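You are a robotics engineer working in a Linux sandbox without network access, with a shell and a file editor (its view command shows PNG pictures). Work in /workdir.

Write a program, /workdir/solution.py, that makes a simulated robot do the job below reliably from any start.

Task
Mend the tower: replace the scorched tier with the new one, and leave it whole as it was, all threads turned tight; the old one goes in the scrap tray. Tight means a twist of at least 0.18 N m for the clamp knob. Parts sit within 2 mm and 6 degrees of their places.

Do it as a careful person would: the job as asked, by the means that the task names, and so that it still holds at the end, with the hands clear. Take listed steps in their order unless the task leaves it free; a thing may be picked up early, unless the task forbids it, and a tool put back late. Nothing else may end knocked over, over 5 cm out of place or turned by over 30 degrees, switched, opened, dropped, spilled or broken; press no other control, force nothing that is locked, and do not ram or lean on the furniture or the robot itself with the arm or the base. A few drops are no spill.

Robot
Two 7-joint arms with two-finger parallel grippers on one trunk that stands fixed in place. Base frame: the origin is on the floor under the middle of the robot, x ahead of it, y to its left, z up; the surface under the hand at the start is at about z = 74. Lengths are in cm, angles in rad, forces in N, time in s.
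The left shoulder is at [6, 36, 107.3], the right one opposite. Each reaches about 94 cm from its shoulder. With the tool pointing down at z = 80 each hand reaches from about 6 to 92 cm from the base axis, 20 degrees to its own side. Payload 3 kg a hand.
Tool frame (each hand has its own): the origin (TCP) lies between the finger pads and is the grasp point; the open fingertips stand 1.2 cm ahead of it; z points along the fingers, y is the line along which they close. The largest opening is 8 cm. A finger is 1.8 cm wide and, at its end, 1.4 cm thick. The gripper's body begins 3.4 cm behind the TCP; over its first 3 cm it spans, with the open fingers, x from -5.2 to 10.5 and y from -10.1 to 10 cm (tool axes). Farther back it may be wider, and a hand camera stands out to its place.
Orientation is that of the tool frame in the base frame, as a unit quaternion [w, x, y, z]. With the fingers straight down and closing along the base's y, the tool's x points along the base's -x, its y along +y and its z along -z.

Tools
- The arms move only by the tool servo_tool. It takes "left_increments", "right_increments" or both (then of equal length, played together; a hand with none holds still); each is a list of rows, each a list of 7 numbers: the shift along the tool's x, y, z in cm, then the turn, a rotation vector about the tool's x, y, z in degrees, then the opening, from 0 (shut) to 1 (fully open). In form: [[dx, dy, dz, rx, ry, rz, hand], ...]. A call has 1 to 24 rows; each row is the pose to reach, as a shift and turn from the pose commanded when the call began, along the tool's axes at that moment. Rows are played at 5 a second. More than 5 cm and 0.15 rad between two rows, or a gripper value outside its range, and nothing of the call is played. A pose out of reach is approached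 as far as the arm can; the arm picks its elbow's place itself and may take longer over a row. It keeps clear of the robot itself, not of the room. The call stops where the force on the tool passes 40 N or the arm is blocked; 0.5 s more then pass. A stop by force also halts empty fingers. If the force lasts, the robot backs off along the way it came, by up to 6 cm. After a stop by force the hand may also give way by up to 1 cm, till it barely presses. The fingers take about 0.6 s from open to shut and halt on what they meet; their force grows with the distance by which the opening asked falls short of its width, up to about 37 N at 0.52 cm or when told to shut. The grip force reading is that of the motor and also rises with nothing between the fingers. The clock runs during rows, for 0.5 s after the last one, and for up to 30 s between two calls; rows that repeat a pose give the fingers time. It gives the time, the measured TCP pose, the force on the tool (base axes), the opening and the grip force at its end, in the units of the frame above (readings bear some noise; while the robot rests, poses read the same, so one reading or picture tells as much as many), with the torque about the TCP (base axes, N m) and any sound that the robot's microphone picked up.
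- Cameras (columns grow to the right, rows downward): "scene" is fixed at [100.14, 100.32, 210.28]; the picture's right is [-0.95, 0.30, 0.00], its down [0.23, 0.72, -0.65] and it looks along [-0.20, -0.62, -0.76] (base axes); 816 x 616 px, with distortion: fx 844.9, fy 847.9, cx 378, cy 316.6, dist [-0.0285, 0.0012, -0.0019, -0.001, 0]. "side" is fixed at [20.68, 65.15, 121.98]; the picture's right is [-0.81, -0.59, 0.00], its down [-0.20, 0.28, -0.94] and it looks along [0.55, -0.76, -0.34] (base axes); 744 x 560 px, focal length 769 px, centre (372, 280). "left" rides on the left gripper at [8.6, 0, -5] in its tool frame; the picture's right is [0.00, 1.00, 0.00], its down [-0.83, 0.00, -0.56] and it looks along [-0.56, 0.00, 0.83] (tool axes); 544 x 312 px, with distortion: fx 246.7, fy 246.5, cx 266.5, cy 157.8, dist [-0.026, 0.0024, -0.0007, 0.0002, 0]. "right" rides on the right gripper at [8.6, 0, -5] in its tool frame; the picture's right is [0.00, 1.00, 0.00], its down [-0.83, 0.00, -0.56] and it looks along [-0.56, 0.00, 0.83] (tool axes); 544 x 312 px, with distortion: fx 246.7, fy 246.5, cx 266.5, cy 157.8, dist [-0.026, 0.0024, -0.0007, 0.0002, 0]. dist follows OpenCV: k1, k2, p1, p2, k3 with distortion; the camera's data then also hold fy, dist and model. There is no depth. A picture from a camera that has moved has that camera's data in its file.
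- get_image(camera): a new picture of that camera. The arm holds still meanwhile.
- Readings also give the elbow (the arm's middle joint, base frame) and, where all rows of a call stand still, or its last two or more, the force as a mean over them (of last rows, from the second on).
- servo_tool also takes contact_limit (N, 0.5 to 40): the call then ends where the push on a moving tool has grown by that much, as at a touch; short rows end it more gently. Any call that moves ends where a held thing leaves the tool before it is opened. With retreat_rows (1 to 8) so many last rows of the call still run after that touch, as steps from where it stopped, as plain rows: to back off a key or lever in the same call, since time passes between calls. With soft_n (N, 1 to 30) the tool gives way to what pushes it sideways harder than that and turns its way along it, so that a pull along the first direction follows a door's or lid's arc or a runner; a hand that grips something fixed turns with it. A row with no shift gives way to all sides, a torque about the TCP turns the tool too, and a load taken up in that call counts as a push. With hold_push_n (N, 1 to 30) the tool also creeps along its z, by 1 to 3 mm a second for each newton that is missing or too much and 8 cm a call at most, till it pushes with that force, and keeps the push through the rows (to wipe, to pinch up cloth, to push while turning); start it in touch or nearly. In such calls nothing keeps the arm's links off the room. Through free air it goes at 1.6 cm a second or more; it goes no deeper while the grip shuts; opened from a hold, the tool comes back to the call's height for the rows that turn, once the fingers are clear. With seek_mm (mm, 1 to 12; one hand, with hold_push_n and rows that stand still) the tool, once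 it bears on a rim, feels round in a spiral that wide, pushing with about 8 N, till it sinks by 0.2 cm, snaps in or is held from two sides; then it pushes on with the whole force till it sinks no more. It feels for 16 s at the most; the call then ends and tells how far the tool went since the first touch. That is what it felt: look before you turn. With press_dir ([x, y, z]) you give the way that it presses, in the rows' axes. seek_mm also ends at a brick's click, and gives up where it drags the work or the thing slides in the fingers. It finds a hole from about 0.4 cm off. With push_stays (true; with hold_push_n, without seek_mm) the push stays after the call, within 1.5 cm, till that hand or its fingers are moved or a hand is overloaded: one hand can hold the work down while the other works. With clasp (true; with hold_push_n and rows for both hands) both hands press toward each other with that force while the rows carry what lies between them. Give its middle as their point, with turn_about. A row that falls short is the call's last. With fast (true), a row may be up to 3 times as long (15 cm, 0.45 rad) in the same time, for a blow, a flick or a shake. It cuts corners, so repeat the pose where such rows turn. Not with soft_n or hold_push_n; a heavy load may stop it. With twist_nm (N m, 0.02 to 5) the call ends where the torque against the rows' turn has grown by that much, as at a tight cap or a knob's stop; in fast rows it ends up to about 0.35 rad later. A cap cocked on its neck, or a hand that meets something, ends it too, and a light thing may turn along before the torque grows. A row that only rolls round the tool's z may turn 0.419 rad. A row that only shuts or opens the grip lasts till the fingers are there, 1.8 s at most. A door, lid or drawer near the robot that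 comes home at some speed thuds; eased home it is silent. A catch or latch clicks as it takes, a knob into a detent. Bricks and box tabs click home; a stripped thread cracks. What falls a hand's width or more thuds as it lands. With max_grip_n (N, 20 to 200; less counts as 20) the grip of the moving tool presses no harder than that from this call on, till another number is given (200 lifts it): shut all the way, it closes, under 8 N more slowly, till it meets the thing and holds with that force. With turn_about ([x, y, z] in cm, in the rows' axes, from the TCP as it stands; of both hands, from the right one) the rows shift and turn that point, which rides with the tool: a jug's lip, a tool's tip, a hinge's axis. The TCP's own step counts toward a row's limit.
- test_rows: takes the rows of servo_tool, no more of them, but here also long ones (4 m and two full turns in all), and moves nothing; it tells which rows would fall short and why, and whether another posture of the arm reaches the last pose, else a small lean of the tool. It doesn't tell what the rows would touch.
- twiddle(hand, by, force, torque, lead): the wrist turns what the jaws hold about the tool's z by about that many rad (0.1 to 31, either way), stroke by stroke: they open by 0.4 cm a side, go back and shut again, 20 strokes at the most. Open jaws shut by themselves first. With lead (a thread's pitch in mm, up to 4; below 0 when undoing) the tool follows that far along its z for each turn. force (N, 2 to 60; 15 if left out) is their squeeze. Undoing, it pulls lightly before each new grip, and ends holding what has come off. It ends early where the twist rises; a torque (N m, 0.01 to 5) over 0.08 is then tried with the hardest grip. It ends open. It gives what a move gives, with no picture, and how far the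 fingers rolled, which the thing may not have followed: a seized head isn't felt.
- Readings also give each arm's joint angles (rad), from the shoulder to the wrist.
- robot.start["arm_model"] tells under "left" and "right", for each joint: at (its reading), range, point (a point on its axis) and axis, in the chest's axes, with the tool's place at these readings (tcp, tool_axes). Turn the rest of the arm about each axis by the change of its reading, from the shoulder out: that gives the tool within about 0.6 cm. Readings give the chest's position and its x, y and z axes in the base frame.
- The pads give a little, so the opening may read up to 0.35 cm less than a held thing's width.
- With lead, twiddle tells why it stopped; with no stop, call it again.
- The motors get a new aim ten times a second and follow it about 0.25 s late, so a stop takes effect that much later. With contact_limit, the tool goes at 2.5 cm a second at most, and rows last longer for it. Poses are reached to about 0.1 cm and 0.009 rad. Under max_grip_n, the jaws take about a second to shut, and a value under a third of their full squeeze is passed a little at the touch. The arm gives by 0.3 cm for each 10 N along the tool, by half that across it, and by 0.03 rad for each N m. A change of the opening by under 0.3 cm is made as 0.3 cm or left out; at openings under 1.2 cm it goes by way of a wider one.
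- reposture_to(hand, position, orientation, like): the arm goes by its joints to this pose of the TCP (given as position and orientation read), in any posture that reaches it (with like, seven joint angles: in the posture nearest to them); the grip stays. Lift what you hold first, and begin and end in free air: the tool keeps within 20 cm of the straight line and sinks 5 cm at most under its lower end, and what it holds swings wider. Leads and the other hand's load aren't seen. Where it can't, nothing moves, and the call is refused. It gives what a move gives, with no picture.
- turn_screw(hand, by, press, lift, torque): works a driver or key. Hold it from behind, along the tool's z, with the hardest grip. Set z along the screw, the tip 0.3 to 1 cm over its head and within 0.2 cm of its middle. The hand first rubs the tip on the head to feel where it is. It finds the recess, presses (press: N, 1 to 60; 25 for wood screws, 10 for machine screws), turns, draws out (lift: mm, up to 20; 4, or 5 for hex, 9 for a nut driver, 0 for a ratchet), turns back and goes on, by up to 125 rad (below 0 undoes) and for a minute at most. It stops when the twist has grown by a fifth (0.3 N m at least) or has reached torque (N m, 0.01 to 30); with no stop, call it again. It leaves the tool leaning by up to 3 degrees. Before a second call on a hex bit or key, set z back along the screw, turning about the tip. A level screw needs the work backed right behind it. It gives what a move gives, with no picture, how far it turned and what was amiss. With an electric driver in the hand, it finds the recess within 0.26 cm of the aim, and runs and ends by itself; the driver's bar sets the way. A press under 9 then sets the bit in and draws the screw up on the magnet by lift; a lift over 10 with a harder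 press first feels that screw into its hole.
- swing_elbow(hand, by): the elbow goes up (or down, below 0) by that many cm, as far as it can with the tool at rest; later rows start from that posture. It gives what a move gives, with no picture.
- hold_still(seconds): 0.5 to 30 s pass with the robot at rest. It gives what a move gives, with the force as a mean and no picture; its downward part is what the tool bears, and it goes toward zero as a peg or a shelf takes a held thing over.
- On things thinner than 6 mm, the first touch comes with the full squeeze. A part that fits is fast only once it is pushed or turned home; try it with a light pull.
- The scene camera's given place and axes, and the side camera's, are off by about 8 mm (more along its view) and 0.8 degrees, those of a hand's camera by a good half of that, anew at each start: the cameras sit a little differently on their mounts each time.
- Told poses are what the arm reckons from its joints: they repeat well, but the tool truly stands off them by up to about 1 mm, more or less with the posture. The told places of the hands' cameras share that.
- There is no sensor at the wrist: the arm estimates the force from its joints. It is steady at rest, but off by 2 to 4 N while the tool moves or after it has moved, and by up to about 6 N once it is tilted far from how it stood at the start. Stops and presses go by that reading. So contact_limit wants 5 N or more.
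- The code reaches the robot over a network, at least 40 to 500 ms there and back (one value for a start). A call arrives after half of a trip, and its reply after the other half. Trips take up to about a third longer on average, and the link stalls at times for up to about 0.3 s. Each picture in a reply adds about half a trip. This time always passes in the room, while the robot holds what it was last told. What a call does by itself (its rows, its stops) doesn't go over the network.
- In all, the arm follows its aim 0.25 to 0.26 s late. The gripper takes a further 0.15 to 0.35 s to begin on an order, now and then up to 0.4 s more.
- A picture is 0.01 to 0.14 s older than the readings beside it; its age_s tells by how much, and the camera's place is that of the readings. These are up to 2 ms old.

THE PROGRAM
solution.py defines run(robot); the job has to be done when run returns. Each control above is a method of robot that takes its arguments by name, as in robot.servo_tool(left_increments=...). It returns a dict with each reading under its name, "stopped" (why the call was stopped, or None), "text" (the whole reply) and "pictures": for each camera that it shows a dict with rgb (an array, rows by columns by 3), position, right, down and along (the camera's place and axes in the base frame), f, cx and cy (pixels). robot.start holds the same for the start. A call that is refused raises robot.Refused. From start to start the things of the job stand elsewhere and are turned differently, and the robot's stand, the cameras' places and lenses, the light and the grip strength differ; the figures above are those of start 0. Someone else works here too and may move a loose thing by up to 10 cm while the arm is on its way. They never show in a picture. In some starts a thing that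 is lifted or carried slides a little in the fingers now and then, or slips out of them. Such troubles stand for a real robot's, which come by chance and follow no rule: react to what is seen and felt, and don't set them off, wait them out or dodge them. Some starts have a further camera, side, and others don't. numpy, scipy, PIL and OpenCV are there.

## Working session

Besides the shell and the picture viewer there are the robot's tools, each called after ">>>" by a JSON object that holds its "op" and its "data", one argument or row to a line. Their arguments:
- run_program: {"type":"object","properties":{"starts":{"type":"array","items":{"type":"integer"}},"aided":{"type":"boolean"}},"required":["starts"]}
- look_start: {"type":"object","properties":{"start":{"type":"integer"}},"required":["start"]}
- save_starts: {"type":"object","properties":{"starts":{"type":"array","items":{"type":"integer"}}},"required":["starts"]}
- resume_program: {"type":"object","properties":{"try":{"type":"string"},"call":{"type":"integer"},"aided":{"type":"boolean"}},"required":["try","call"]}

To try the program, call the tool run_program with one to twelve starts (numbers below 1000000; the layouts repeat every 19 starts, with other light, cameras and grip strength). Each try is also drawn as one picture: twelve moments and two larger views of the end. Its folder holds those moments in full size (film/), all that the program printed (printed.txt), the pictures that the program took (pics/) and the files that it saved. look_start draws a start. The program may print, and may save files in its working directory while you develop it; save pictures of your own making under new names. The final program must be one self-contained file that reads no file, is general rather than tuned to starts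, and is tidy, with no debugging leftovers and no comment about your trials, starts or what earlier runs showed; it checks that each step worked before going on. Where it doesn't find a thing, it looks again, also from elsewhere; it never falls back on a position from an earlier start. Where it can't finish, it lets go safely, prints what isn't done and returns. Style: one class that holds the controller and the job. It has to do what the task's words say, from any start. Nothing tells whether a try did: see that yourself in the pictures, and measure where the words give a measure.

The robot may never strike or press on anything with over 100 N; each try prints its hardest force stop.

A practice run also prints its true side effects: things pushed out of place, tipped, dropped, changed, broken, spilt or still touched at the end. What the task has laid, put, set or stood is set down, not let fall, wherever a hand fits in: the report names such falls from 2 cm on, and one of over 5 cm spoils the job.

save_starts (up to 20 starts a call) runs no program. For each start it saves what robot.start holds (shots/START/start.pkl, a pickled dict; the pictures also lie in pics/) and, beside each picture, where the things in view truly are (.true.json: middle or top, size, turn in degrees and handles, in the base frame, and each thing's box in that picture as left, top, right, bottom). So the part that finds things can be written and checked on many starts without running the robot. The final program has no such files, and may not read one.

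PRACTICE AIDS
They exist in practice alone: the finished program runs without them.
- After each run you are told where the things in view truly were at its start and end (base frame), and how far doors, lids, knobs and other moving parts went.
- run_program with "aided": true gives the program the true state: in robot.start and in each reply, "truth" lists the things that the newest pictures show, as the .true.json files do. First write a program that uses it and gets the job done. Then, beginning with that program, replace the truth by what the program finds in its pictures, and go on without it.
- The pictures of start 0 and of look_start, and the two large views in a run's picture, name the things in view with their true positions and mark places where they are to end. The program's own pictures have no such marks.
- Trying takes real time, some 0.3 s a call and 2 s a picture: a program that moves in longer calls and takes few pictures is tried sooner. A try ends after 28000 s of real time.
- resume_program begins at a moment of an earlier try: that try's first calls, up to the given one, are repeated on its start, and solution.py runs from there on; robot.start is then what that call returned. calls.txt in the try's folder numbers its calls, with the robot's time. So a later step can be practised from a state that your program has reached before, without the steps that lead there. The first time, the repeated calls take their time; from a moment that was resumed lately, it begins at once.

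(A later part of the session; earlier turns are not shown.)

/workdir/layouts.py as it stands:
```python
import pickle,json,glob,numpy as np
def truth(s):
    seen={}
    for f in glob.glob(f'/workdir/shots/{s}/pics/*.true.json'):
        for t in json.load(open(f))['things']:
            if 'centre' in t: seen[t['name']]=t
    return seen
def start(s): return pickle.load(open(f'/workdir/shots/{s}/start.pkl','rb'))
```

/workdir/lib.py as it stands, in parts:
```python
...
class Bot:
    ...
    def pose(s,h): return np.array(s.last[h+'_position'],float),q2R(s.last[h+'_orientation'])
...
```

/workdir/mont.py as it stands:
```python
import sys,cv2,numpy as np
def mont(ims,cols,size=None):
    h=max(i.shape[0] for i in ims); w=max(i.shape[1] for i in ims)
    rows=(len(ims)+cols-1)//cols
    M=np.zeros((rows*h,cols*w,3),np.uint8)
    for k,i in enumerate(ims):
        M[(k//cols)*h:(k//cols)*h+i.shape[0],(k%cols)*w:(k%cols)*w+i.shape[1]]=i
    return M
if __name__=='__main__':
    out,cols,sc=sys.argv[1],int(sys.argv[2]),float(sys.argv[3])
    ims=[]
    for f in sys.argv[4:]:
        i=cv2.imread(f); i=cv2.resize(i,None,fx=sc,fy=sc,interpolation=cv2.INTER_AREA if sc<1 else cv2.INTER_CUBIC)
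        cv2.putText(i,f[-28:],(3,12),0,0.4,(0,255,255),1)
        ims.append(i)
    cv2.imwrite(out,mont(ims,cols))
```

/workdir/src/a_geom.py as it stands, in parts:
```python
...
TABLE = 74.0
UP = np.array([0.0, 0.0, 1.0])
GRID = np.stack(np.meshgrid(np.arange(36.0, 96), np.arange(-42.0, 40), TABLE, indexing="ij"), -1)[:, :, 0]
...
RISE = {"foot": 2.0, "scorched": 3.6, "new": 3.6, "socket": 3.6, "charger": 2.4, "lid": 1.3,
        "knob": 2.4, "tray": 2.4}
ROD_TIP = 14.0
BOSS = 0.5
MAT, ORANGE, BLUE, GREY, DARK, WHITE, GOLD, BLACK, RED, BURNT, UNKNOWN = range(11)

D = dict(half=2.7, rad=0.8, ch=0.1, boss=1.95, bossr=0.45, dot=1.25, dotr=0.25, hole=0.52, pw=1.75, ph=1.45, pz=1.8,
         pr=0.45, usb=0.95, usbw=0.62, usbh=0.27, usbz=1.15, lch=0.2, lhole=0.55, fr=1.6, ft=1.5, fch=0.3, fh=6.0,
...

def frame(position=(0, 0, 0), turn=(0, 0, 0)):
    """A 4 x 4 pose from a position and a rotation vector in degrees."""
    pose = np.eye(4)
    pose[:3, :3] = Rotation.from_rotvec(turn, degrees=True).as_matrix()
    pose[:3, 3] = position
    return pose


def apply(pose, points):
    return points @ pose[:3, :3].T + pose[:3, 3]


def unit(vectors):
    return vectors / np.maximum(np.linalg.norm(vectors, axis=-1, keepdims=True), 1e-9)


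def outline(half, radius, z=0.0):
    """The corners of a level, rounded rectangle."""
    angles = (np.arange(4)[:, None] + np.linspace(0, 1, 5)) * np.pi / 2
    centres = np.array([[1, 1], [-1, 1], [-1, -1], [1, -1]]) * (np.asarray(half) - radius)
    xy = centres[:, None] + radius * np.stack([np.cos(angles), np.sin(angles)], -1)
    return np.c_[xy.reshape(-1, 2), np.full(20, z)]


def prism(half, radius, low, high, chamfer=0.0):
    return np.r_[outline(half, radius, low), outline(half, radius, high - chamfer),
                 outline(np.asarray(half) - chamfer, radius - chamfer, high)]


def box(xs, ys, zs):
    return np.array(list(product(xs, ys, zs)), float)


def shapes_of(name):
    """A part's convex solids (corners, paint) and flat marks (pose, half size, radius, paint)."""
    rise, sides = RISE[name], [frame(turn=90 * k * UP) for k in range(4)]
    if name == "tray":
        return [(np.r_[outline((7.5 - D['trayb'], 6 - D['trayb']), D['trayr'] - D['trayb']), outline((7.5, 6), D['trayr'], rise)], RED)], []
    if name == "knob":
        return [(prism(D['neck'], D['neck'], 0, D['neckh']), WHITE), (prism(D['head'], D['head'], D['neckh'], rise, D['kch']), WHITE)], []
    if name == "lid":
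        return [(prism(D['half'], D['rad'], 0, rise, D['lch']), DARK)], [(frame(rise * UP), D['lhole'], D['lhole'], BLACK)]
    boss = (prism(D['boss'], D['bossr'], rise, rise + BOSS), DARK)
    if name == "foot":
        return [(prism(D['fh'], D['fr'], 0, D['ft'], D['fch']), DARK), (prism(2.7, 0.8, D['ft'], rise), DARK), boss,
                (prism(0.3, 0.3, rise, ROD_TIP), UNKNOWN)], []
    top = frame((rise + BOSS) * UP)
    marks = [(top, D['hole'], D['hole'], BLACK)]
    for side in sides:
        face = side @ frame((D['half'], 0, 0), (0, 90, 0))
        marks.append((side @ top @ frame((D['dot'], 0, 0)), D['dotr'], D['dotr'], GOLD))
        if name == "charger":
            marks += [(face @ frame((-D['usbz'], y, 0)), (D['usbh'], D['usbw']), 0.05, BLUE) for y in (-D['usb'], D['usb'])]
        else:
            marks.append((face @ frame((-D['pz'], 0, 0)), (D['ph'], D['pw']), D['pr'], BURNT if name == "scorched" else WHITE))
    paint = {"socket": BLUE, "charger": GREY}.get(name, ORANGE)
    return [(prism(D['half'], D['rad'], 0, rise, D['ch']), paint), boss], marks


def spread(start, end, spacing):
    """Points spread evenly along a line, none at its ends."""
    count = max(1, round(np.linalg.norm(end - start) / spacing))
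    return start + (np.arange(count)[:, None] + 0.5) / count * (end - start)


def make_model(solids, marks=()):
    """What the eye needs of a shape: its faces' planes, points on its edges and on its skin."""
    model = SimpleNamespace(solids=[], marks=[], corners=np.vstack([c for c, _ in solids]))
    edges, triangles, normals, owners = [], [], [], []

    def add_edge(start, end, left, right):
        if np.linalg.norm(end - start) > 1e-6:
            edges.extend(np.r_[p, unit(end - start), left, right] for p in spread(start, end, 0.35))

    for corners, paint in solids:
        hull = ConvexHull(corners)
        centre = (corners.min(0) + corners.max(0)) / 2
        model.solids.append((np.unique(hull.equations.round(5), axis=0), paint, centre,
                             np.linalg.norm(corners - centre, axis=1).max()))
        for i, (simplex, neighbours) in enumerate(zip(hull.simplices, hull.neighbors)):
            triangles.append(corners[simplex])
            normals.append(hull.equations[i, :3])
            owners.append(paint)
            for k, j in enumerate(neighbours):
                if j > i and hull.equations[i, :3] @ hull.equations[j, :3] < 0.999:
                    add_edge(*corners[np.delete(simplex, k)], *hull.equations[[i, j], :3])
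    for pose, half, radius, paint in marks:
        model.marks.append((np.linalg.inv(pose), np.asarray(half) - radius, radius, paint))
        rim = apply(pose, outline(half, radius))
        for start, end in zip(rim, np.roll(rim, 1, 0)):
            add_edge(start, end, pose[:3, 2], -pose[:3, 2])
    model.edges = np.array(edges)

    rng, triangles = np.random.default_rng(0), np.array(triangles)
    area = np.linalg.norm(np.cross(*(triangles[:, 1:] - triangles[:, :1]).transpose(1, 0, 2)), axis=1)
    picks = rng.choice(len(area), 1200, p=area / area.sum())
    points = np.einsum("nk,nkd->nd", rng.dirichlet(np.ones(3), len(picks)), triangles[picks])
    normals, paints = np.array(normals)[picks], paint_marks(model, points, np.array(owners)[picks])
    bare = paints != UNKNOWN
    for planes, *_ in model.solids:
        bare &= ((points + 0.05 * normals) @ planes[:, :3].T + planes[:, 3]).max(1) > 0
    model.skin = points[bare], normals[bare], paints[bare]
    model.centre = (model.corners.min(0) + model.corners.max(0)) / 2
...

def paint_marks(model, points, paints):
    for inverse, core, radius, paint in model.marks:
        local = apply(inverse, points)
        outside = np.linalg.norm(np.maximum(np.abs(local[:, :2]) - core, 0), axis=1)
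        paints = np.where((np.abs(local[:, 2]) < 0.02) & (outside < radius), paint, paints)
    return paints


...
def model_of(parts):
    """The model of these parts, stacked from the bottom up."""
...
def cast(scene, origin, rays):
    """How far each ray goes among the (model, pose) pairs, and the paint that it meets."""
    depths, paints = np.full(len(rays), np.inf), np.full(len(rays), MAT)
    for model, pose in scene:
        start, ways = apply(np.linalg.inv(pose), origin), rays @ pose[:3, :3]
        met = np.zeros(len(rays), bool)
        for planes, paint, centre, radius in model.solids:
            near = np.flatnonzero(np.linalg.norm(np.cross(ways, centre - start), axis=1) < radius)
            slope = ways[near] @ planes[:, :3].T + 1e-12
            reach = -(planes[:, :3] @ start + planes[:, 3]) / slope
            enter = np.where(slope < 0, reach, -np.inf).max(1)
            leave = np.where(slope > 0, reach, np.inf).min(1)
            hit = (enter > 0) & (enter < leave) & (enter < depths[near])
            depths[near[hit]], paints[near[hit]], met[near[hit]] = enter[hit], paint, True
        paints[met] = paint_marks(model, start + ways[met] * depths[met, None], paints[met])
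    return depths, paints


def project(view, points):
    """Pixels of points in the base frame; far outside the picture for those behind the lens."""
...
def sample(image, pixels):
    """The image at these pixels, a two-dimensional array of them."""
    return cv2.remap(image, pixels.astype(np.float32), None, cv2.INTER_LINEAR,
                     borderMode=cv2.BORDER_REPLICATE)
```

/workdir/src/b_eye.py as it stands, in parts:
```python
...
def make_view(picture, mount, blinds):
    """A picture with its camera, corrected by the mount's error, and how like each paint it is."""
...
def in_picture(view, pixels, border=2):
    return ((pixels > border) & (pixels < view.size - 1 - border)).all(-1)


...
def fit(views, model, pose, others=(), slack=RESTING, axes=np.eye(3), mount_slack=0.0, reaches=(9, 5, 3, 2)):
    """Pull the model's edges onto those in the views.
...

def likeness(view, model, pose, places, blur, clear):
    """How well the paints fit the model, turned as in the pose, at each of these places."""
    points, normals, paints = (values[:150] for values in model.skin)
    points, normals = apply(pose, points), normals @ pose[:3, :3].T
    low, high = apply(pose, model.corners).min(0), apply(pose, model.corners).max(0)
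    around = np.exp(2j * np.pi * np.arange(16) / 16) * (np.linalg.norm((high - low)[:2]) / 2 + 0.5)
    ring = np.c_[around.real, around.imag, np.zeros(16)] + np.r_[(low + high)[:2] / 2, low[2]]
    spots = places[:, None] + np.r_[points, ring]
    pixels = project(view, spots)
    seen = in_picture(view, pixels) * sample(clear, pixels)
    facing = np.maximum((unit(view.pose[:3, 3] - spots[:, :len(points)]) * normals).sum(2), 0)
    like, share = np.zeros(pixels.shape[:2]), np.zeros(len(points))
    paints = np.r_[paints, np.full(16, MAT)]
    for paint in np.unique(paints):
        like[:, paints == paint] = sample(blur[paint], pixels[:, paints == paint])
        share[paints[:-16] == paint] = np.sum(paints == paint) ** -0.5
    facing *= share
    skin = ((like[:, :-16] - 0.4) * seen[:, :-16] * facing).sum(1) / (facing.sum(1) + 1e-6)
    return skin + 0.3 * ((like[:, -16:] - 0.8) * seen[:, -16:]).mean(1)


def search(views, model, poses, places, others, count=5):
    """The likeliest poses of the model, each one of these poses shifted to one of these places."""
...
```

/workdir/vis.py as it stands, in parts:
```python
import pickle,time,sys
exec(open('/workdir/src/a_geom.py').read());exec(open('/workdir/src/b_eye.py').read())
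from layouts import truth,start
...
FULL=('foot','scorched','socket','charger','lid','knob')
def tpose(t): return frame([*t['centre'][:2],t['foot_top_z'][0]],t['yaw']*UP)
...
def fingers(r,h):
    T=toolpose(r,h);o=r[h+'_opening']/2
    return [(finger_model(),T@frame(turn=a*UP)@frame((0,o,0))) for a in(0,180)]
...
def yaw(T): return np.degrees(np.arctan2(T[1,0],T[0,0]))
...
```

View /workdir/v/m.png

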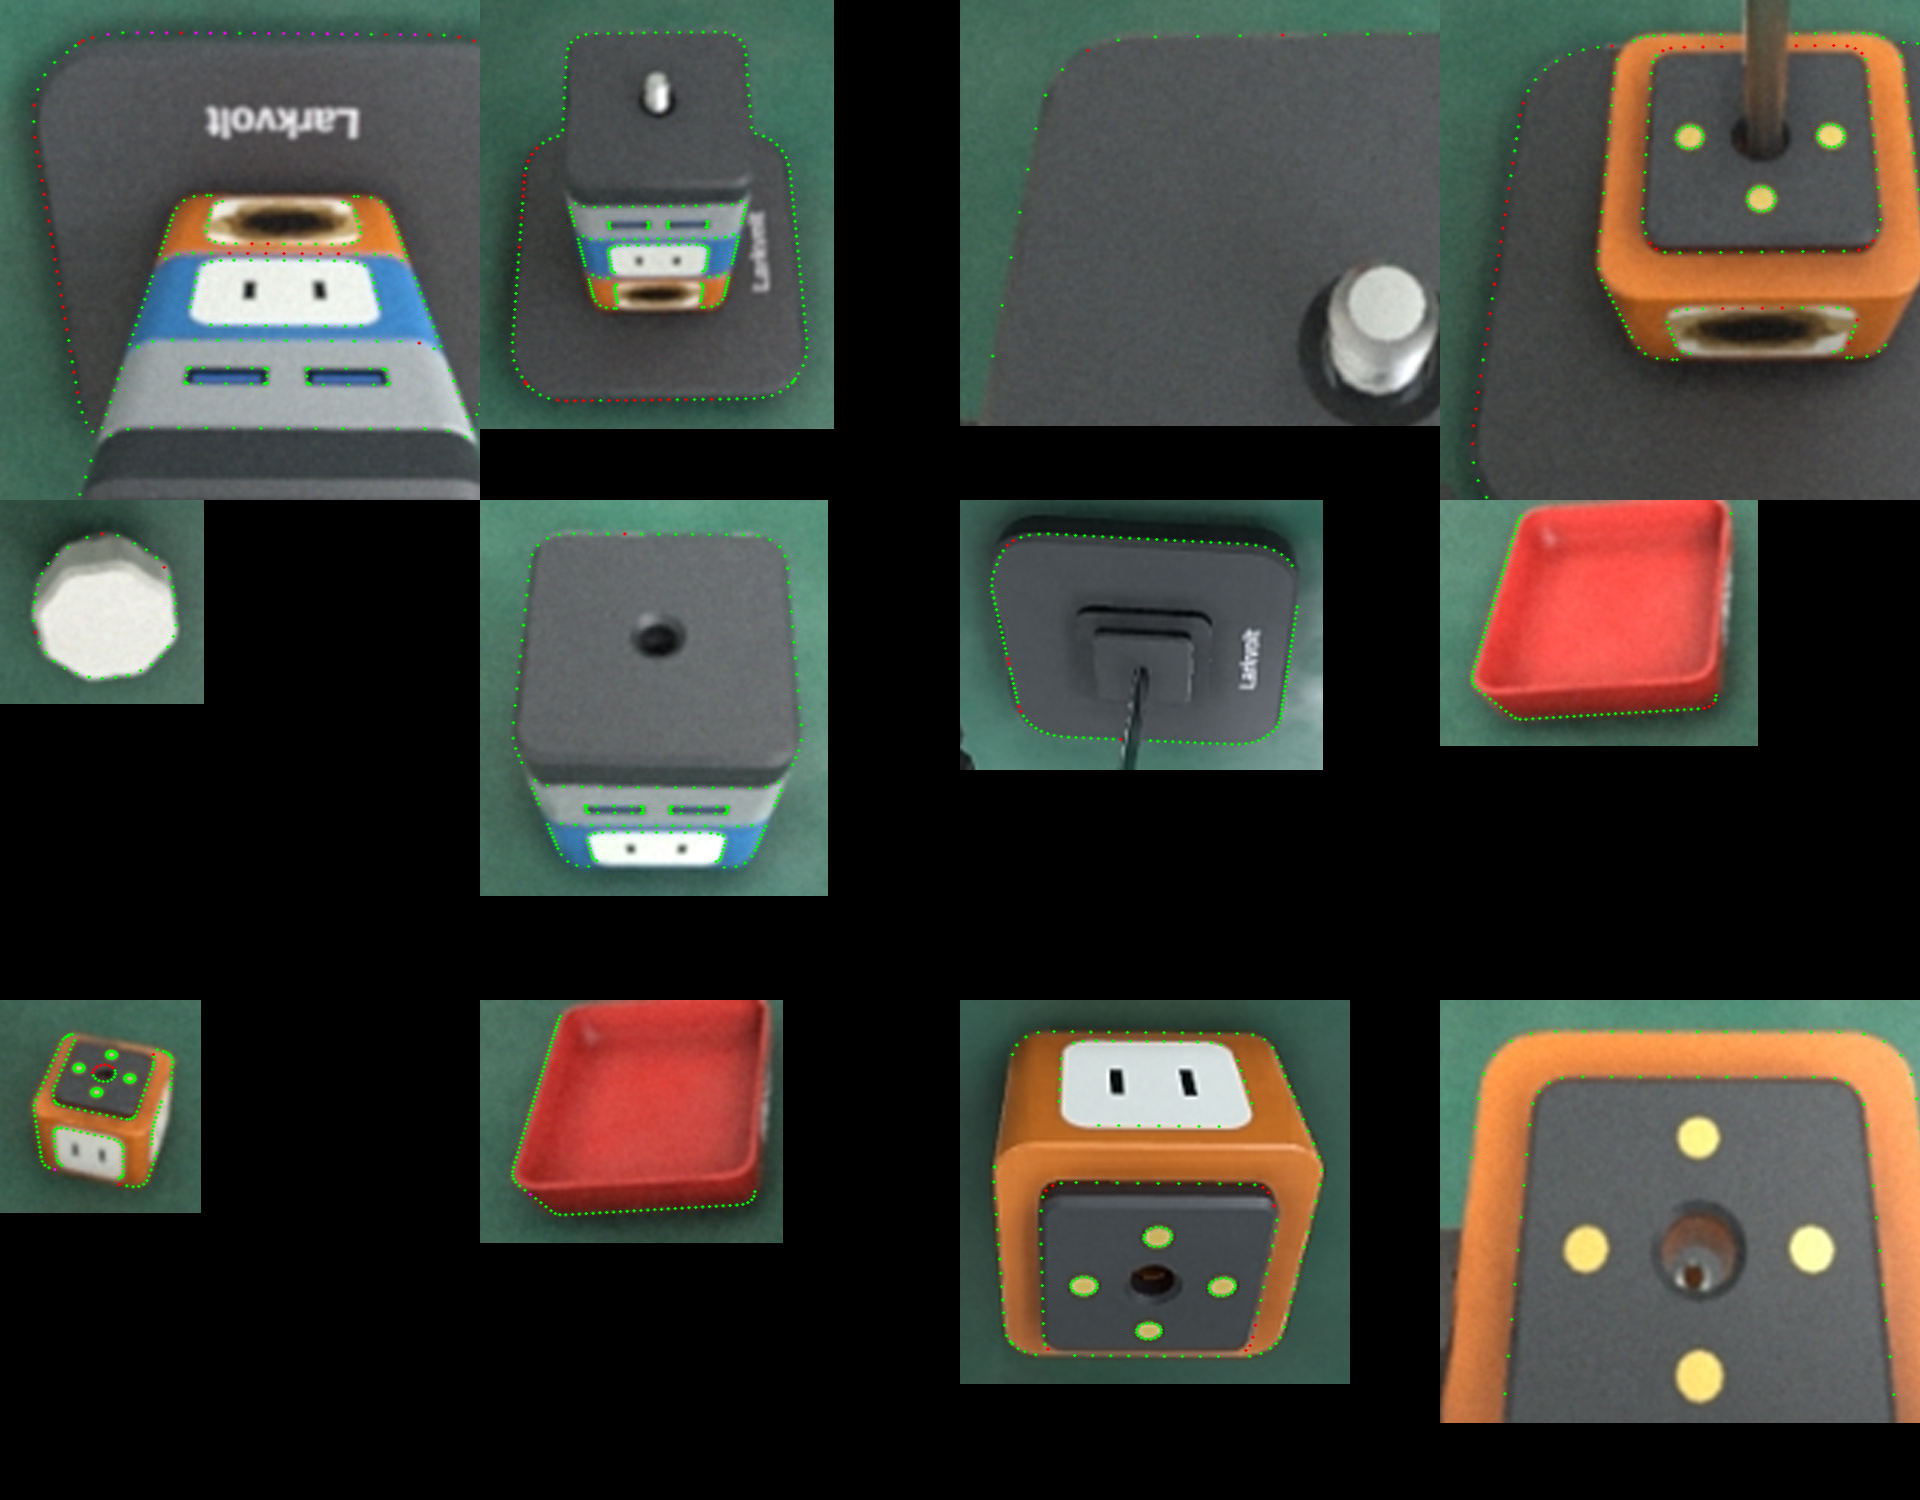

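```bash
cd /workdir; python3 - <<'EOF'
s=open('src/a_geom.py').read()
a=s.index("D = dict(");b=s.index("def frame")
s=s[:a].rstrip()+"\n\n\n"+s[b:]
a=s.index("def shapes_of");b=s.index("def spread")
s=s[:a]+'''def shapes_of(name):
    """A part's convex solids (corners, paint) and flat marks (pose, half size, radius, paint)."""
    rise = RISE[name]
    if name == "tray":
        return [(np.r_[outline((6.8, 5.3), 0.7), outline((7.5, 6.0), 1.4, rise)], RED)], []
    if name == "knob":
        return [(prism(0.92, 0.92, 0, 1.25), WHITE), (prism(1.48, 1.48, 1.25, rise, 0.2), WHITE)], []
    if name == "lid":
        return [(prism(2.7, 0.7, 0, rise, 0.27), DARK)], [(frame(rise * UP), 0.55, 0.55, BLACK)]
    boss = (prism(1.91, 0.4, rise, rise + BOSS, 0.1), DARK)
    if name == "foot":
        return [(prism(6.0, 1.95, 0, 1.5, 0.3), DARK), (prism(2.7, 0.7, 1.5, rise, 0.1), DARK), boss,
                (prism(0.3, 0.3, rise, ROD_TIP), UNKNOWN)], []
    top = frame((rise + BOSS) * UP)
    marks = [(top, 0.52, 0.52, BLACK)]
    for quarter in range(4):
        side = frame(turn=90 * quarter * UP)
        face = side @ frame((2.7, 0, 0), (0, 90, 0))
        marks.append((side @ top @ frame((1.19, 0, 0)), 0.23, 0.23, GOLD))
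        if name == "charger":
            marks += [(face @ frame((-1.08, y, 0)), (0.23, 0.6), 0.05, BLUE) for y in (-0.89, 0.89)]
        else:
            marks.append((face @ frame((-1.72, 0, 0)), (1.37, 1.65), 0.5, BURNT if name == "scorched" else WHITE))
    paint = {"socket": BLUE, "charger": GREY}.get(name, ORANGE)
    return [(prism(2.7, 0.7, 0, rise, 0.1), paint), boss], marks


'''+s[b:]
s=s.replace('''    def add_edge(start, end, left, right):
        if np.linalg.norm(end - start) > 1e-6:
            edges.extend(np.r_[p, unit(end - start), left, right] for p in spread(start, end, 0.35))

''','')
s=s.replace('''                    add_edge(*corners[np.delete(simplex, k)], *hull.equations[[i, j], :3])
''','''                    start, end = corners[np.delete(simplex, k)]
                    edges += [np.r_[point, unit(end - start), hull.equations[[i, j], :3].ravel()]
                              for point in spread(start, end, 0.35)]
''')
a=s.index("    for pose, half, radius, paint in marks:");b=s.index("    model.edges = np.array(edges)")
s=s[:a]+'''    for pose, half, radius, paint in marks:
        core, rim = np.r_[np.broadcast_to(half, 2) - radius, 0], outline(half, radius)[np.arange(20) % 5 % 2 == 0]
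        model.marks.append((np.linalg.inv(pose), core[:2], radius, paint))
        for start, end in zip(rim, np.roll(rim, 1, 0)):
            for point in spread(start, end, 0.35) if np.linalg.norm(end - start) > 1e-6 else ():
                inner = np.clip(point, -core, core)
                edges.append(np.r_[apply(pose, inner + radius * unit(point - inner)),
                                   pose[:3, :3] @ unit(end - start), pose[:3, 2], -pose[:3, 2]])
'''+s[b:]
s=s.replace('''            owners.append(paint)
''','''            owners.append(shaded(paint, hull.equations[i, 2]))
''')
s=s.replace('''            enter = np.where(slope < 0, reach, -np.inf).max(1)
            leave = np.where(slope > 0, reach, np.inf).min(1)
            hit = (enter > 0) & (enter < leave) & (enter < depths[near])
            depths[near[hit]], paints[near[hit]], met[near[hit]] = enter[hit], paint, True
''','''            entries = np.where(slope < 0, reach, -np.inf)
            enter, leave = entries.max(1), np.where(slope > 0, reach, np.inf).min(1)
            hit = (enter > 0) & (enter < leave) & (enter < depths[near])
            depths[near[hit]], met[near[hit]] = enter[hit], True
            paints[near[hit]] = shaded(paint, planes[entries[hit].argmax(1), 2])
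''')
s=s.replace('''def paint_marks(''','''def shaded(paint, upward):
    """The steep faces of dark parts look black."""
    return np.where((paint == DARK) & (np.abs(upward) < 0.5), BLACK, paint)


def paint_marks(''')
open('src/a_geom.py','w').write(s)
EOF
cat > t2.py <<'EOF'
from vis import *
for s in range(0,38,int(sys.argv[1])):
    d=start(s);t={**truth(s%19),**truth(s%19+19)};t0=time.time()
    views=[make_view(d['pictures'][h],np.eye(4),fingers(d,h)) for h in('left','right')]
    out=[];others=[]
    for parts,nm,per in((FULL,'tower foot',90),(('tray',),'scrap tray',180),(('new',),'new tier',90)):
        m=model_of(parts);P=GRID.reshape(-1,3)
        fs=search(views,m,[frame(turn=a*UP) for a in range(0,per,30)],P,others,3)
        T=tpose(t[nm]);o=[]
        for f in fs:
            e=np.linalg.norm(f.pose[:2,3]-T[:2,3]);o.append('%.1f/%d:%d,%.2f'%(e,(yaw(f.pose)-yaw(T)+per/2)%per-per/2,f.count,f.support))
        if fs: others.append((m,max(fs,key=lambda f:f.support*f.count**.5).pose))
        out.append(' '.join(o))
    print(s,'%.0fs'%(time.time()-t0),' | '.join(out),flush=True)
EOF
OMP_NUM_THREADS=1 timeout 570 python3 t2.py 1
```

```text
0 4s 0.3/0:664,0.62 0.3/0:667,0.62 0.9/-33:656,0.31 | 0.4/1:313,0.47 0.4/0:318,0.50 1.3/71:314,0.11 | 16.0/-39:227,0.17 16.9/23:220,0.21 20.1/-29:213,0.25
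1 4s 0.9/0:825,0.64 0.6/20:856,0.38 0.8/-9:735,0.44 | 0.9/0:211,0.74 2.7/89:231,0.34 1.8/51:234,0.09 | 15.8/44:240,0.23 12.6/40:228,0.20 16.5/0:243,0.27
2 4s 0.6/1:809,0.67 0.4/6:815,0.51 0.4/-25:689,0.30 | 0.4/67:244,0.14 0.4/2:255,0.54 0.8/0:256,0.52 | 11.5/31:195,0.18 11.9/-19:195,0.26 0.3/0:230,0.78
3 4s 0.8/0:425,0.72 0.7/-8:528,0.49 0.5/33:470,0.36 | 0.6/0:300,0.51 1.6/-89:290,0.20 2.6/-62:292,0.07 | 33.5/3:242,0.19 33.2/-25:225,0.25 33.5/6:227,0.18
4 3s 0.4/0:593,0.77 0.4/0:596,0.77 1.1/26:581,0.33 | 0.1/0:242,0.64 2.2/-89:245,0.38 0.4/64:241,0.10 | 24.0/-11:209,0.27 25.5/-35:205,0.21 0.3/0:226,0.81
5 4s 0.8/4:790,0.55 0.9/0:702,0.60 1.3/-43:703,0.27 | 0.5/0:265,0.54 1.5/75:254,0.10 0.5/0:272,0.50 | 1.0/0:297,0.64 1.0/0:297,0.64 30.0/23:155,0.24
6 4s 0.2/0:837,0.70 0.3/-3:791,0.60 0.6/39:696,0.27 | 0.3/0:260,0.44 1.1/-65:254,0.11 0.9/6:265,0.34 | 13.8/-31:195,0.29 14.8/5:195,0.24 10.9/-26:200,0.22
7 3s 0.5/0:632,0.50 0.5/0:669,0.51 0.5/-39:617,0.30 | 0.9/65:323,0.15 0.4/24:323,0.11 0.6/0:306,0.52 | 33.7/-21:167,0.26 0.7/-15:269,0.31 33.5/32:160,0.11
8 4s 1.1/0:714,0.60 1.0/-3:685,0.52 0.3/28:751,0.34 | 0.6/0:323,0.57 0.7/65:326,0.13 0.6/0:325,0.48 | 25.1/14:178,0.24 0.5/-1:285,0.57 25.5/-11:162,0.22
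9 3s 0.2/0:573,0.64 0.2/-2:584,0.51 0.5/39:577,0.24 | 2.3/-89:174,0.37 0.8/0:158,0.70 0.8/0:157,0.69 | 39.2/-24:276,0.16 39.4/28:262,0.18 39.3/-10:224,0.16
10 4s 0.3/-7:700,0.39 0.6/-40:555,0.28 0.5/1:684,0.44 | 0.3/0:217,0.49 1.9/-89:259,0.25 2.2/-61:271,0.09 | 0.4/0:304,0.55 0.6/0:327,0.46 14.9/-43:184,0.10
11 4s 0.6/0:681,0.67 0.6/0:675,0.67 1.3/-44:556,0.26 | 0.2/0:270,0.61 1.7/89:255,0.26 0.8/56:227,0.09 | 20.0/-17:177,0.25 18.4/-29:186,0.19 22.0/-15:166,0.26
12 4s 0.4/0:784,0.71 0.4/0:784,0.71 0.3/32:715,0.35 | 1.5/-74:326,0.12 2.3/-89:325,0.22 1.0/-17:230,0.21 | 0.5/0:347,0.51 15.8/-25:231,0.14 36.7/0:134,0.29
13 4s 1.9/1:661,0.46 3.3/26:746,0.30 2.4/0:478,0.41 | 1.5/89:270,0.25 2.4/-1:250,0.30 3.6/-38:224,0.11 | 29.9/-4:92,0.38 29.9/-44:105,0.35 9.8/-16:194,0.19
14 4s 0.2/0:772,0.55 0.2/0:776,0.56 0.9/22:747,0.29 | 1.6/0:248,0.50 2.6/-62:229,0.12 1.0/63:237,0.10 | 23.2/12:218,0.17 23.2/7:211,0.18 0.4/0:226,0.70
15 4s 0.4/0:700,0.71 0.4/0:700,0.70 0.7/-36:704,0.30 | 0.7/0:209,0.87 3.5/-62:237,0.08 2.6/89:247,0.45 | 0.5/-1:338,0.78 25.0/-24:242,0.16 29.7/5:271,0.18
16 4s 0.1/0:694,0.71 0.4/6:692,0.54 0.6/-16:848,0.35 | 0.4/0:318,0.52 0.8/13:273,0.18 1.0/-75:315,0.12 | 28.1/-29:205,0.26 28.1/4:157,0.33 0.1/0:311,0.57
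17 4s 0.5/0:689,0.58 0.5/0:697,0.57 0.6/-38:731,0.34 | 0.6/68:238,0.17 0.5/-3:235,0.55 0.7/0:234,0.60 | 36.0/-7:182,0.26 36.1/42:221,0.21 15.4/-9:193,0.11
18 4s 0.5/0:855,0.65 0.5/-22:718,0.29 0.3/20:699,0.30 | 2.1/89:327,0.25 0.5/0:320,0.50 1.4/-60:329,0.07 | 22.3/36:140,0.16 33.2/-29:139,0.10 0.4/0:240,0.68
19 4s 0.5/0:641,0.56 1.4/-33:670,0.32 0.9/0:639,0.56 | 0.4/3:326,0.47 0.3/66:319,0.16 0.6/0:317,0.52 | 16.5/-30:189,0.27 16.8/28:208,0.20 16.4/-35:262,0.18
20 4s 0.6/0:770,0.59 0.5/-8:696,0.44 0.6/26:752,0.33 | 0.9/0:213,0.37 3.0/89:235,0.29 1.6/-37:252,0.11 | 12.8/39:189,0.16 11.7/19:202,0.15 15.8/28:178,0.29
21 4s 0.4/0:630,0.56 0.8/-23:713,0.32 0.9/24:760,0.29 | 1.0/0:284,0.55 0.6/63:272,0.12 3.1/-63:250,0.10 | 10.3/22:220,0.23 10.8/0:198,0.19 11.9/0:224,0.17
22 4s 0.4/0:670,0.72 0.2/-8:715,0.39 0.3/15:672,0.30 | 2.3/-62:260,0.09 0.8/66:328,0.14 0.4/0:311,0.49 | 32.8/16:213,0.17 0.4/1:355,0.50 32.6/27:202,0.25
23 4s 0.8/1:705,0.57 0.8/1:698,0.57 0.7/20:776,0.35 | 0.3/1:273,0.44 2.2/-89:269,0.24 0.3/3:269,0.47 | 19.4/29:189,0.23 24.4/-18:203,0.22 19.7/-31:176,0.23
24 4s 0.4/0:782,0.75 0.6/-1:780,0.56 0.6/36:721,0.35 | 0.2/0:304,0.67 0.2/0:304,0.67 0.0/-69:307,0.20 | 0.6/0:300,0.54 0.6/1:298,0.49 29.7/19:157,0.22
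25 4s 0.3/0:442,0.78 0.3/0:441,0.78 0.3/38:390,0.28 | 0.5/0:276,0.66 0.7/5:277,0.46 1.1/60:263,0.11 | 14.5/-33:214,0.17 14.3/17:207,0.21 12.4/-31:220,0.17
26 4s 0.3/0:675,0.69 0.4/1:670,0.67 2.1/44:614,0.28 | 0.4/70:255,0.16 0.4/0:326,0.47 0.3/-3:322,0.48 | 0.6/0:237,0.72 0.6/0:236,0.72 24.7/-35:161,0.11
27 4s 0.6/1:688,0.55 0.9/-16:752,0.34 0.4/26:777,0.33 | 0.6/0:237,0.66 0.9/63:203,0.09 1.0/-68:237,0.11 | 24.0/12:205,0.26 0.7/0:281,0.57 24.9/15:190,0.27
28 4s 0.4/-10:718,0.30 0.7/0:760,0.48 0.4/29:723,0.24 | 1.9/86:282,0.25 2.0/72:276,0.12 0.3/0:202,0.42 | 0.6/0:357,0.60 41.0/40:187,0.13 0.5/0:322,0.38
29 4s 0.2/0:642,0.64 0.2/0:639,0.62 0.1/-37:638,0.33 | 0.5/0:322,0.57 1.4/-64:288,0.17 1.2/63:289,0.12 | 0.1/2:262,0.87 0.1/2:262,0.88 24.1/0:191,0.17
30 4s 0.2/0:644,0.68 0.2/0:622,0.67 1.3/-41:565,0.26 | 1.0/1:276,0.57 3.0/-89:282,0.30 2.4/62:284,0.11 | 19.8/-17:149,0.25 11.5/28:131,0.10 0.7/7:261,0.51
31 4s 0.6/0:737,0.69 0.6/0:739,0.69 0.6/20:654,0.41 | 2.3/-64:326,0.09 1.1/-89:327,0.27 0.5/0:325,0.82 | 0.4/0:337,0.96 0.4/0:336,0.96 38.5/-27:156,0.22
32 4s 0.4/0:446,0.73 0.4/0:442,0.75 18.6/6:777,0.18 | 0.9/0:219,0.72 1.5/89:178,0.39 1.9/-36:165,0.08 | 27.0/32:173,0.24 29.1/-9:208,0.22 27.0/-5:197,0.22
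33 4s 0.5/0:633,0.66 0.8/0:617,0.56 0.5/34:667,0.29 | 0.8/0:187,0.56 1.6/89:128,0.52 2.8/0:166,0.31 | 0.6/0:172,0.96 23.3/12:186,0.23 0.6/0:172,0.96
34 4s 0.5/0:648,0.51 0.7/3:664,0.42 0.7/-37:707,0.28 | 0.5/0:250,0.33 2.0/89:278,0.21 0.3/60:249,0.12 | 32.2/26:225,0.27 29.1/5:199,0.25 26.6/-25:186,0.18
35 4s 0.3/0:703,0.73 0.2/0:703,0.73 0.3/-10:692,0.52 | 0.3/0:317,0.70 0.3/0:316,0.70 2.2/-60:318,0.14 | 0.3/0:279,0.64 28.1/0:109,0.37 21.4/28:241,0.12
36 4s 0.5/0:643,0.77 0.5/0:644,0.77 0.8/-32:671,0.31 | 0.5/0:322,0.93 0.5/0:322,0.93 0.9/69:317,0.17 | 0.5/2:320,0.63 36.1/3:161,0.30 36.5/39:149,0.28
37 4s 0.5/0:733,0.59 0.3/-16:729,0.30 0.2/26:782,0.22 | 1.8/1:302,0.63 1.5/-89:314,0.22 2.8/-49:309,0.12 | 33.0/-20:177,0.08 32.5/-37:175,0.12 32.6/-18:293,0.09
```

```bash
cd /workdir; python3 - <<'EOF'
s=open('src/b_eye.py').read()
a=s.index("def likeness")
s=s[:a]+'''def likeness(view, layers, clear, model, pose, places):
    """How well the paints fit the model, posed so and shifted to each place, with mat round it."""
    points, normals, paints = (values[:200] for values in model.skin)
    corners = apply(pose, model.corners)
    low, high = corners.min(0), corners.max(0)
    around = np.exp(2j * np.pi * np.arange(20) / 20) * (np.linalg.norm((high - low)[:2]) / 2 + 0.5)
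    ring = np.c_[around.real, around.imag, np.zeros(20)] + np.r_[(low + high)[:2] / 2, low[2]]
    spots = places[:, None] + np.r_[apply(pose, points), ring]
    pixels = project(view, spots)
    facing = (unit(view.pose[:3, 3] - spots[:, :-20]) * (normals @ pose[:3, :3].T)).sum(2)
    facing = np.c_[np.maximum(facing, 0), np.full((len(places), 20), 0.4)]
    seen = in_picture(view, pixels) * sample(clear, pixels) * facing
    paints, scores, total = np.r_[paints, np.full(20, MAT)], 0.0, 0.0
    for paint in np.unique(paints):
        own = paints == paint
        weight = seen[:, own].sum(1) + 1e-6
        like = (sample(layers[paint], pixels[:, own]) * seen[:, own]).sum(1) / weight
        scores += np.sqrt(weight) * np.log((like + 0.05) / 0.4)
        total += np.sqrt(facing[:, own].sum(1))
    return scores / total


def search(view, model, poses, places, others, count=3):
    """Fits of the model from the likeliest of these poses, each shifted to any of these places."""
    clear = np.ones(view.like.shape[1:], np.float32)
    for blind, place in [*view.blinds, *others]:
        for corners in blind.pieces:
            if ((apply(place, corners) - view.pose[:3, 3]) @ view.pose[:3, 2]).min() > 0:
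                cv2.fillConvexPoly(clear, cv2.convexHull(project(view, apply(place, corners)).astype(np.int32)), 0)
    places = places[in_picture(view, project(view, places + apply(poses[0], model.centre)), -10)]
    if not len(places):
        return []
    size = int(np.clip(200 / (view.pose[2, 3] - TABLE), 3, 13)) | 1
    soft = [cv2.blur(layer, (3, 3)) for layer in view.like]
    wide = [cv2.dilate(layer, np.ones((size, size))) for layer in soft]
    scores = np.max([likeness(view, wide, clear, model, pose, places) for pose in poses[::3]], axis=0)
    nearby, fits = box(np.linspace(-1.2, 1.2, 7), np.linspace(-1.2, 1.2, 7), [0]), []
    while len(fits) < count and scores.max() > 0:
        place = places[scores.argmax()]
        scores[np.linalg.norm(places - place, axis=1) < 3] = -1
        fine = np.array([likeness(view, soft, clear, model, pose, place + nearby) for pose in poses])
        k, spot = np.unravel_index(fine.argmax(), fine.shape)
        fits.append(fit([view], model, frame(place + nearby[spot]) @ poses[k], others))
        fits[-1].score = fine.max()
    return fits
'''
open('src/b_eye.py','w').write(s)
s=open('src/a_geom.py').read()
s=s.replace("model = SimpleNamespace(solids=[], marks=[], corners=np.vstack([c for c, _ in solids]))","model = SimpleNamespace(solids=[], marks=[], pieces=[corners for corners, _ in solids])\n    model.corners = np.vstack(model.pieces)")
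open('src/a_geom.py','w').write(s)
EOF
cat > t2.py <<'EOF'
from vis import *
for s in range(int(sys.argv[2]),38,int(sys.argv[1])):
    d=start(s);t={**truth(s%19),**truth(s%19+19)};t0=time.time();line=[]
    for h in('left','right'):
      view=make_view(d['pictures'][h],np.eye(4),fingers(d,h))
      out=[];others=[]
      for parts,nm,per in((FULL,'tower foot',90),(('tray',),'scrap tray',180),(('new',),'new tier',90)):
        m=model_of(parts);P=GRID.reshape(-1,3)
        fs=search(view,m,[frame(turn=a*UP) for a in range(0,per,10)],P,others,3)
        T=tpose(t[nm]);ok=lambda f:np.linalg.norm(f.pose[:2,3]-T[:2,3])<2 and abs((yaw(f.pose)-yaw(T)+per/2)%per-per/2)<6
        g=[f for f in fs if ok(f)];b=[f for f in fs if not ok(f)]
        o=lambda l:'%3d,%.2f,%4.1f'%(lambda f:(f.count,f.support,f.score))(max(l,key=lambda f:f.support)) if l else '      -      '
        if g: others.append((m,g[0].pose))
        out.append(o(g)+' x'+o(b))
      print('%2d'%s,h[0],' | '.join(out),flush=True)
print(time.time()-t0)
EOF
(OMP_NUM_THREADS=1 timeout 570 python3 t2.py 2 0 > v/o0.txt &  OMP_NUM_THREADS=1 timeout 570 python3 t2.py 2 1 > v/o1.txt; wait); cat v/o0.txt v/o1.txt | tr -s ' '
```

```text
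 0 l 290,0.96, 0.8 x350,0.29, 0.6 | 163,0.88, 0.8 x157,0.42, 0.8 | 120,0.91, 0.6 x 90,0.20, 0.3
 0 r 377,0.95, 0.8 x419,0.30, 0.4 | 154,0.63, 0.9 x159,0.41, 0.8 | 157,0.98, 0.7 x109,0.39, 0.3
 2 l 314,0.93, 0.6 x - | 90,0.88, 0.7 x 93,0.22, 0.7 | 110,0.97, 0.6 x109,0.30, 0.3
 2 r 496,0.96, 0.8 x - | - x163,0.40, 0.9 | 119,0.95, 0.6 x 94,0.29, 0.4
 4 l 370,0.94, 0.6 x396,0.39, 0.6 | 76,0.99, 0.6 x 79,0.78, 0.6 | 68,0.94, 0.5 x 95,0.33, 0.4
 4 r 214,0.96, 0.4 x420,0.19, 0.3 | 164,0.69, 0.9 x158,0.42, 0.8 | 162,0.92, 0.6 x 74,0.36, 0.3
 6 l 333,0.56, 0.7 x315,0.38, 0.5 | - x111,0.68, 0.8 | 165,0.67, 0.6 x112,0.32, 0.3
 6 r 466,0.94, 0.8 x396,0.35, 0.6 | 158,0.84, 0.8 x158,0.38, 0.9 | 99,0.96, 0.3 x 71,0.32, 0.3
 8 l 283,0.93, 0.8 x323,0.29, 0.6 | 155,0.62, 0.8 x152,0.39, 0.8 | 118,0.94, 0.6 x 80,0.25, 0.4
 8 r 420,0.85, 0.6 x - | 158,0.68, 0.8 x163,0.42, 0.9 | 170,0.94, 0.7 x 85,0.29, 0.4
10 l 304,0.77, 0.8 x277,0.42, 0.7 | 94,0.98, 0.8 x109,0.60, 0.7 | 153,0.97, 0.7 x112,0.32, 0.3
10 r 396,0.69, 0.7 x260,0.33, 0.5 | 122,0.78, 0.9 x154,0.43, 0.8 | 165,0.73, 0.7 x130,0.28, 0.3
12 l 344,0.89, 0.5 x - | 163,0.83, 0.8 x162,0.37, 0.8 | 186,0.87, 0.7 x 63,0.33, 0.3
12 r 438,0.95, 0.8 x452,0.41, 0.6 | 163,0.92, 0.8 x133,0.20, 0.8 | 161,0.97, 0.6 x 66,0.42, 0.3
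14 l 408,0.88, 0.8 x316,0.25, 0.4 | - x 90,0.49, 0.7 | 42,1.00, 0.4 x 62,0.18, 0.3
14 r 361,0.97, 0.7 x - | 159,0.81, 0.9 x160,0.41, 0.8 | 161,0.98, 0.7 x 96,0.35, 0.3
16 l 334,0.80, 0.8 x342,0.31, 0.5 | 148,0.59, 0.8 x145,0.37, 0.8 | 138,0.77, 0.3 x105,0.27, 0.4
16 r 376,0.95, 0.8 x375,0.40, 0.6 | 161,0.85, 0.9 x159,0.29, 0.9 | 166,0.98, 0.7 x 89,0.40, 0.3
18 l 387,0.90, 0.8 x330,0.32, 0.5 | 158,0.85, 0.9 x163,0.16, 0.8 | 92,0.87, 0.6 x 96,0.10, 0.1
18 r 418,0.93, 0.6 x376,0.22, 0.5 | 158,0.97, 0.9 x165,0.38, 0.8 | 157,0.98, 0.7 x168,0.23, 0.2
20 l 272,0.83, 0.8 x366,0.23, 0.6 | 95,0.78, 0.8 x - | 122,0.88, 0.6 x100,0.24, 0.3
20 r 471,0.63, 0.8 x - | 127,0.61, 0.9 x158,0.43, 0.8 | 59,0.86, 0.3 x 77,0.29, 0.4
22 l 278,0.91, 0.8 x356,0.26, 0.4 | 145,0.92, 0.8 x124,0.45, 0.8 | 194,0.93, 0.7 x108,0.31, 0.3
22 r 409,0.93, 0.8 x368,0.26, 0.6 | 158,0.92, 0.9 x165,0.39, 0.8 | 160,0.97, 0.7 x 87,0.32, 0.3
24 l 377,0.92, 0.8 x357,0.32, 0.3 | 142,0.90, 0.8 x146,0.42, 0.8 | 145,0.96, 0.7 x106,0.28, 0.3
24 r 400,0.94, 0.8 x406,0.44, 0.5 | - x164,0.37, 0.8 | 154,0.94, 0.6 x 58,0.21, 0.3
26 l 422,0.96, 0.8 x405,0.26, 0.5 | 162,0.96, 0.8 x154,0.19, 0.8 | 72,0.94, 0.5 x 51,0.43, 0.3
26 r 257,0.96, 0.5 x214,0.27, 0.4 | 164,0.59, 0.8 x - | 164,0.96, 0.7 x 91,0.26, 0.4
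28 l 393,0.96, 0.8 x - | 103,0.92, 0.7 x111,0.57, 0.8 | 222,0.92, 0.7 x109,0.23, 0.3
28 r 371,0.81, 0.7 x - | 95,0.81, 0.9 x134,0.30, 0.9 | 113,0.94, 0.6 x 71,0.24, 0.3
30 l 316,0.90, 0.8 x339,0.31, 0.6 | 110,0.88, 0.7 x118,0.49, 0.6 | 108,0.93, 0.5 x 83,0.29, 0.3
30 r 284,0.97, 0.5 x - | - x165,0.41, 0.8 | 177,0.95, 0.6 x109,0.32, 0.3
32 l 216,0.94, 0.5 x175,0.43, 0.5 | 71,0.89, 0.6 x 45,0.13, 0.5 | 147,0.95, 0.3 x158,0.25, 0.3
32 r 241,0.95, 0.5 x - | 154,0.97, 0.9 x - | 145,0.97, 0.6 x127,0.36, 0.3
34 l 287,0.94, 0.8 x362,0.30, 0.5 | 120,0.82, 0.8 x128,0.52, 0.7 | 172,0.92, 0.6 x 75,0.32, 0.4
34 r 365,0.73, 0.6 x472,0.31, 0.6 | 120,0.64, 0.9 x154,0.42, 0.9 | 150,0.89, 0.7 x121,0.26, 0.3
36 l 290,0.93, 0.8 x306,0.36, 0.6 | 157,0.93, 0.9 x155,0.37, 0.8 | 186,0.89, 0.7 x 85,0.25, 0.3
36 r 355,0.94, 0.7 x463,0.26, 0.5 | 165,0.95, 0.9 x159,0.40, 0.8 | 117,0.99, 0.6 x 78,0.44, 0.3
4.3670268058776855
 1 l 441,0.69, 0.8 x371,0.36, 0.6 | 85,0.84, 0.7 x - | - x 36,0.36, 0.3
 1 r 378,0.92, 0.8 x488,0.35, 0.6 | 128,1.00, 0.9 x - | 128,0.98, 0.6 x101,0.39, 0.4
 3 l 282,0.83, 0.5 x258,0.43, 0.4 | 149,0.73, 0.8 x132,0.46, 0.8 | 186,0.92, 0.7 x 79,0.33, 0.3
 3 r 124,0.90, 0.6 x315,0.27, 0.4 | 154,0.95, 0.9 x154,0.41, 0.9 | - x101,0.33, 0.3
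 5 l 340,0.89, 0.8 x - | - x113,0.61, 0.7 | 131,0.89, 0.7 x 94,0.30, 0.3
 5 r 379,0.94, 0.6 x383,0.36, 0.6 | - x158,0.38, 0.8 | 170,0.98, 0.7 x 85,0.44, 0.3
 7 l 335,0.92, 0.5 x331,0.31, 0.5 | 153,0.99, 0.8 x162,0.43, 0.8 | 113,0.92, 0.7 x110,0.34, 0.4
 7 r 270,0.70, 0.6 x311,0.21, 0.3 | 153,0.53, 0.9 x163,0.10, 0.8 | 149,0.82, 0.6 x 88,0.34, 0.3
 9 l 379,0.82, 0.8 x451,0.28, 0.6 | - x 24,0.25, 0.3 | - x103,0.32, 0.2
 9 r 216,0.76, 0.6 x302,0.23, 0.4 | 136,0.81, 0.9 x144,0.10, 0.9 | - x115,0.27, 0.3
11 l 411,0.95, 0.8 x366,0.33, 0.6 | - x130,0.35, 0.6 | 43,0.84, 0.4 x 90,0.28, 0.3
11 r 249,0.90, 0.5 x208,0.27, 0.4 | 159,0.54, 0.8 x157,0.34, 0.8 | 178,0.96, 0.6 x101,0.22, 0.3
13 l - x152,0.78, 0.6 | - x109,0.56, 0.8 | 114,0.89, 0.7 x101,0.18, 0.2
13 r 386,0.83, 0.8 x - | 119,0.66, 0.9 x156,0.42, 0.9 | 115,0.95, 0.6 x 78,0.36, 0.4
15 l 355,0.93, 0.7 x349,0.38, 0.7 | 90,0.93, 0.7 x 94,0.66, 0.6 | 209,0.90, 0.7 x 99,0.31, 0.4
15 r 341,0.84, 0.7 x211,0.22, 0.5 | 120,0.99, 0.9 x154,0.42, 0.9 | 145,0.95, 0.7 x126,0.23, 0.3
17 l 308,0.97, 0.8 x336,0.25, 0.4 | - x 94,0.40, 0.7 | - x 95,0.43, 0.3
17 r 380,0.96, 0.8 x - | 160,0.89, 0.8 x153,0.33, 0.9 | 148,0.97, 0.6 x 83,0.34, 0.4
19 l 270,0.87, 0.8 x315,0.37, 0.6 | 156,0.85, 0.9 x161,0.43, 0.9 | 140,0.99, 0.7 x108,0.31, 0.4
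19 r 373,0.75, 0.8 x382,0.29, 0.6 | - x158,0.41, 0.9 | 139,0.96, 0.7 x 64,0.27, 0.3
21 l 302,0.99, 0.8 x359,0.31, 0.6 | 127,0.88, 0.8 x126,0.22, 0.8 | 101,0.97, 0.7 x113,0.31, 0.3
21 r 322,0.85, 0.7 x305,0.24, 0.5 | 155,0.94, 0.9 x163,0.40, 0.8 | 165,0.97, 0.7 x114,0.37, 0.3
23 l 332,0.92, 0.8 x345,0.36, 0.6 | 97,0.86, 0.8 x104,0.61, 0.7 | 114,0.95, 0.5 x 69,0.33, 0.4
23 r 376,0.92, 0.8 x354,0.52, 0.6 | 163,0.66, 0.8 x124,0.26, 0.8 | 114,0.96, 0.6 x 87,0.28, 0.3
25 l 355,0.94, 0.8 x353,0.26, 0.6 | 114,0.85, 0.8 x122,0.52, 0.8 | 104,0.87, 0.6 x 84,0.27, 0.3
25 r - x488,0.25, 0.3 | 166,0.83, 0.9 x167,0.39, 0.8 | 176,0.95, 0.6 x105,0.26, 0.3
27 l 338,0.74, 0.8 x388,0.28, 0.5 | - x107,0.43, 0.7 | 136,0.89, 0.6 x 94,0.33, 0.3
27 r 348,0.81, 0.8 x412,0.31, 0.6 | 154,0.99, 0.9 x162,0.11, 0.9 | 146,0.97, 0.6 x 91,0.32, 0.3
29 l 327,0.98, 0.6 x373,0.23, 0.4 | - x156,0.42, 0.7 | 126,0.93, 0.7 x101,0.30, 0.3
29 r 317,0.92, 0.8 x345,0.18, 0.5 | 160,0.68, 0.9 x162,0.41, 0.8 | 136,0.96, 0.7 x120,0.28, 0.3
31 l 334,0.90, 0.5 x - | - x162,0.33, 0.8 | 176,0.95, 0.7 x 76,0.33, 0.3
31 r 393,0.98, 0.8 x403,0.34, 0.5 | 164,0.93, 0.9 x165,0.42, 0.8 | 161,0.99, 0.7 x 85,0.26, 0.3
33 l 377,0.92, 0.8 x368,0.25, 0.5 | - x 37,0.38, 0.1 | - x123,0.29, 0.3
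33 r 261,0.92, 0.7 x352,0.40, 0.6 | 162,0.60, 0.9 x161,0.27, 0.9 | 172,0.96, 0.7 x 96,0.42, 0.3
35 l 343,0.91, 0.8 x409,0.34, 0.6 | 155,0.83, 0.8 x156,0.46, 0.8 | 114,0.96, 0.6 x 55,0.44, 0.3
35 r 346,0.95, 0.8 x - | 164,0.92, 0.9 x165,0.34, 0.9 | 164,0.96, 0.6 x 83,0.35, 0.3
37 l 389,0.92, 0.8 x - | 158,0.97, 0.9 x162,0.43, 0.8 | 45,0.98, 0.3 x 54,0.26, 0.1
37 r 335,0.96, 0.8 x410,0.29, 0.6 | 164,0.97, 0.8 x152,0.39, 0.8 | 121,0.95, 0.6 x 71,0.38, 0.2
4.101117134094238
```

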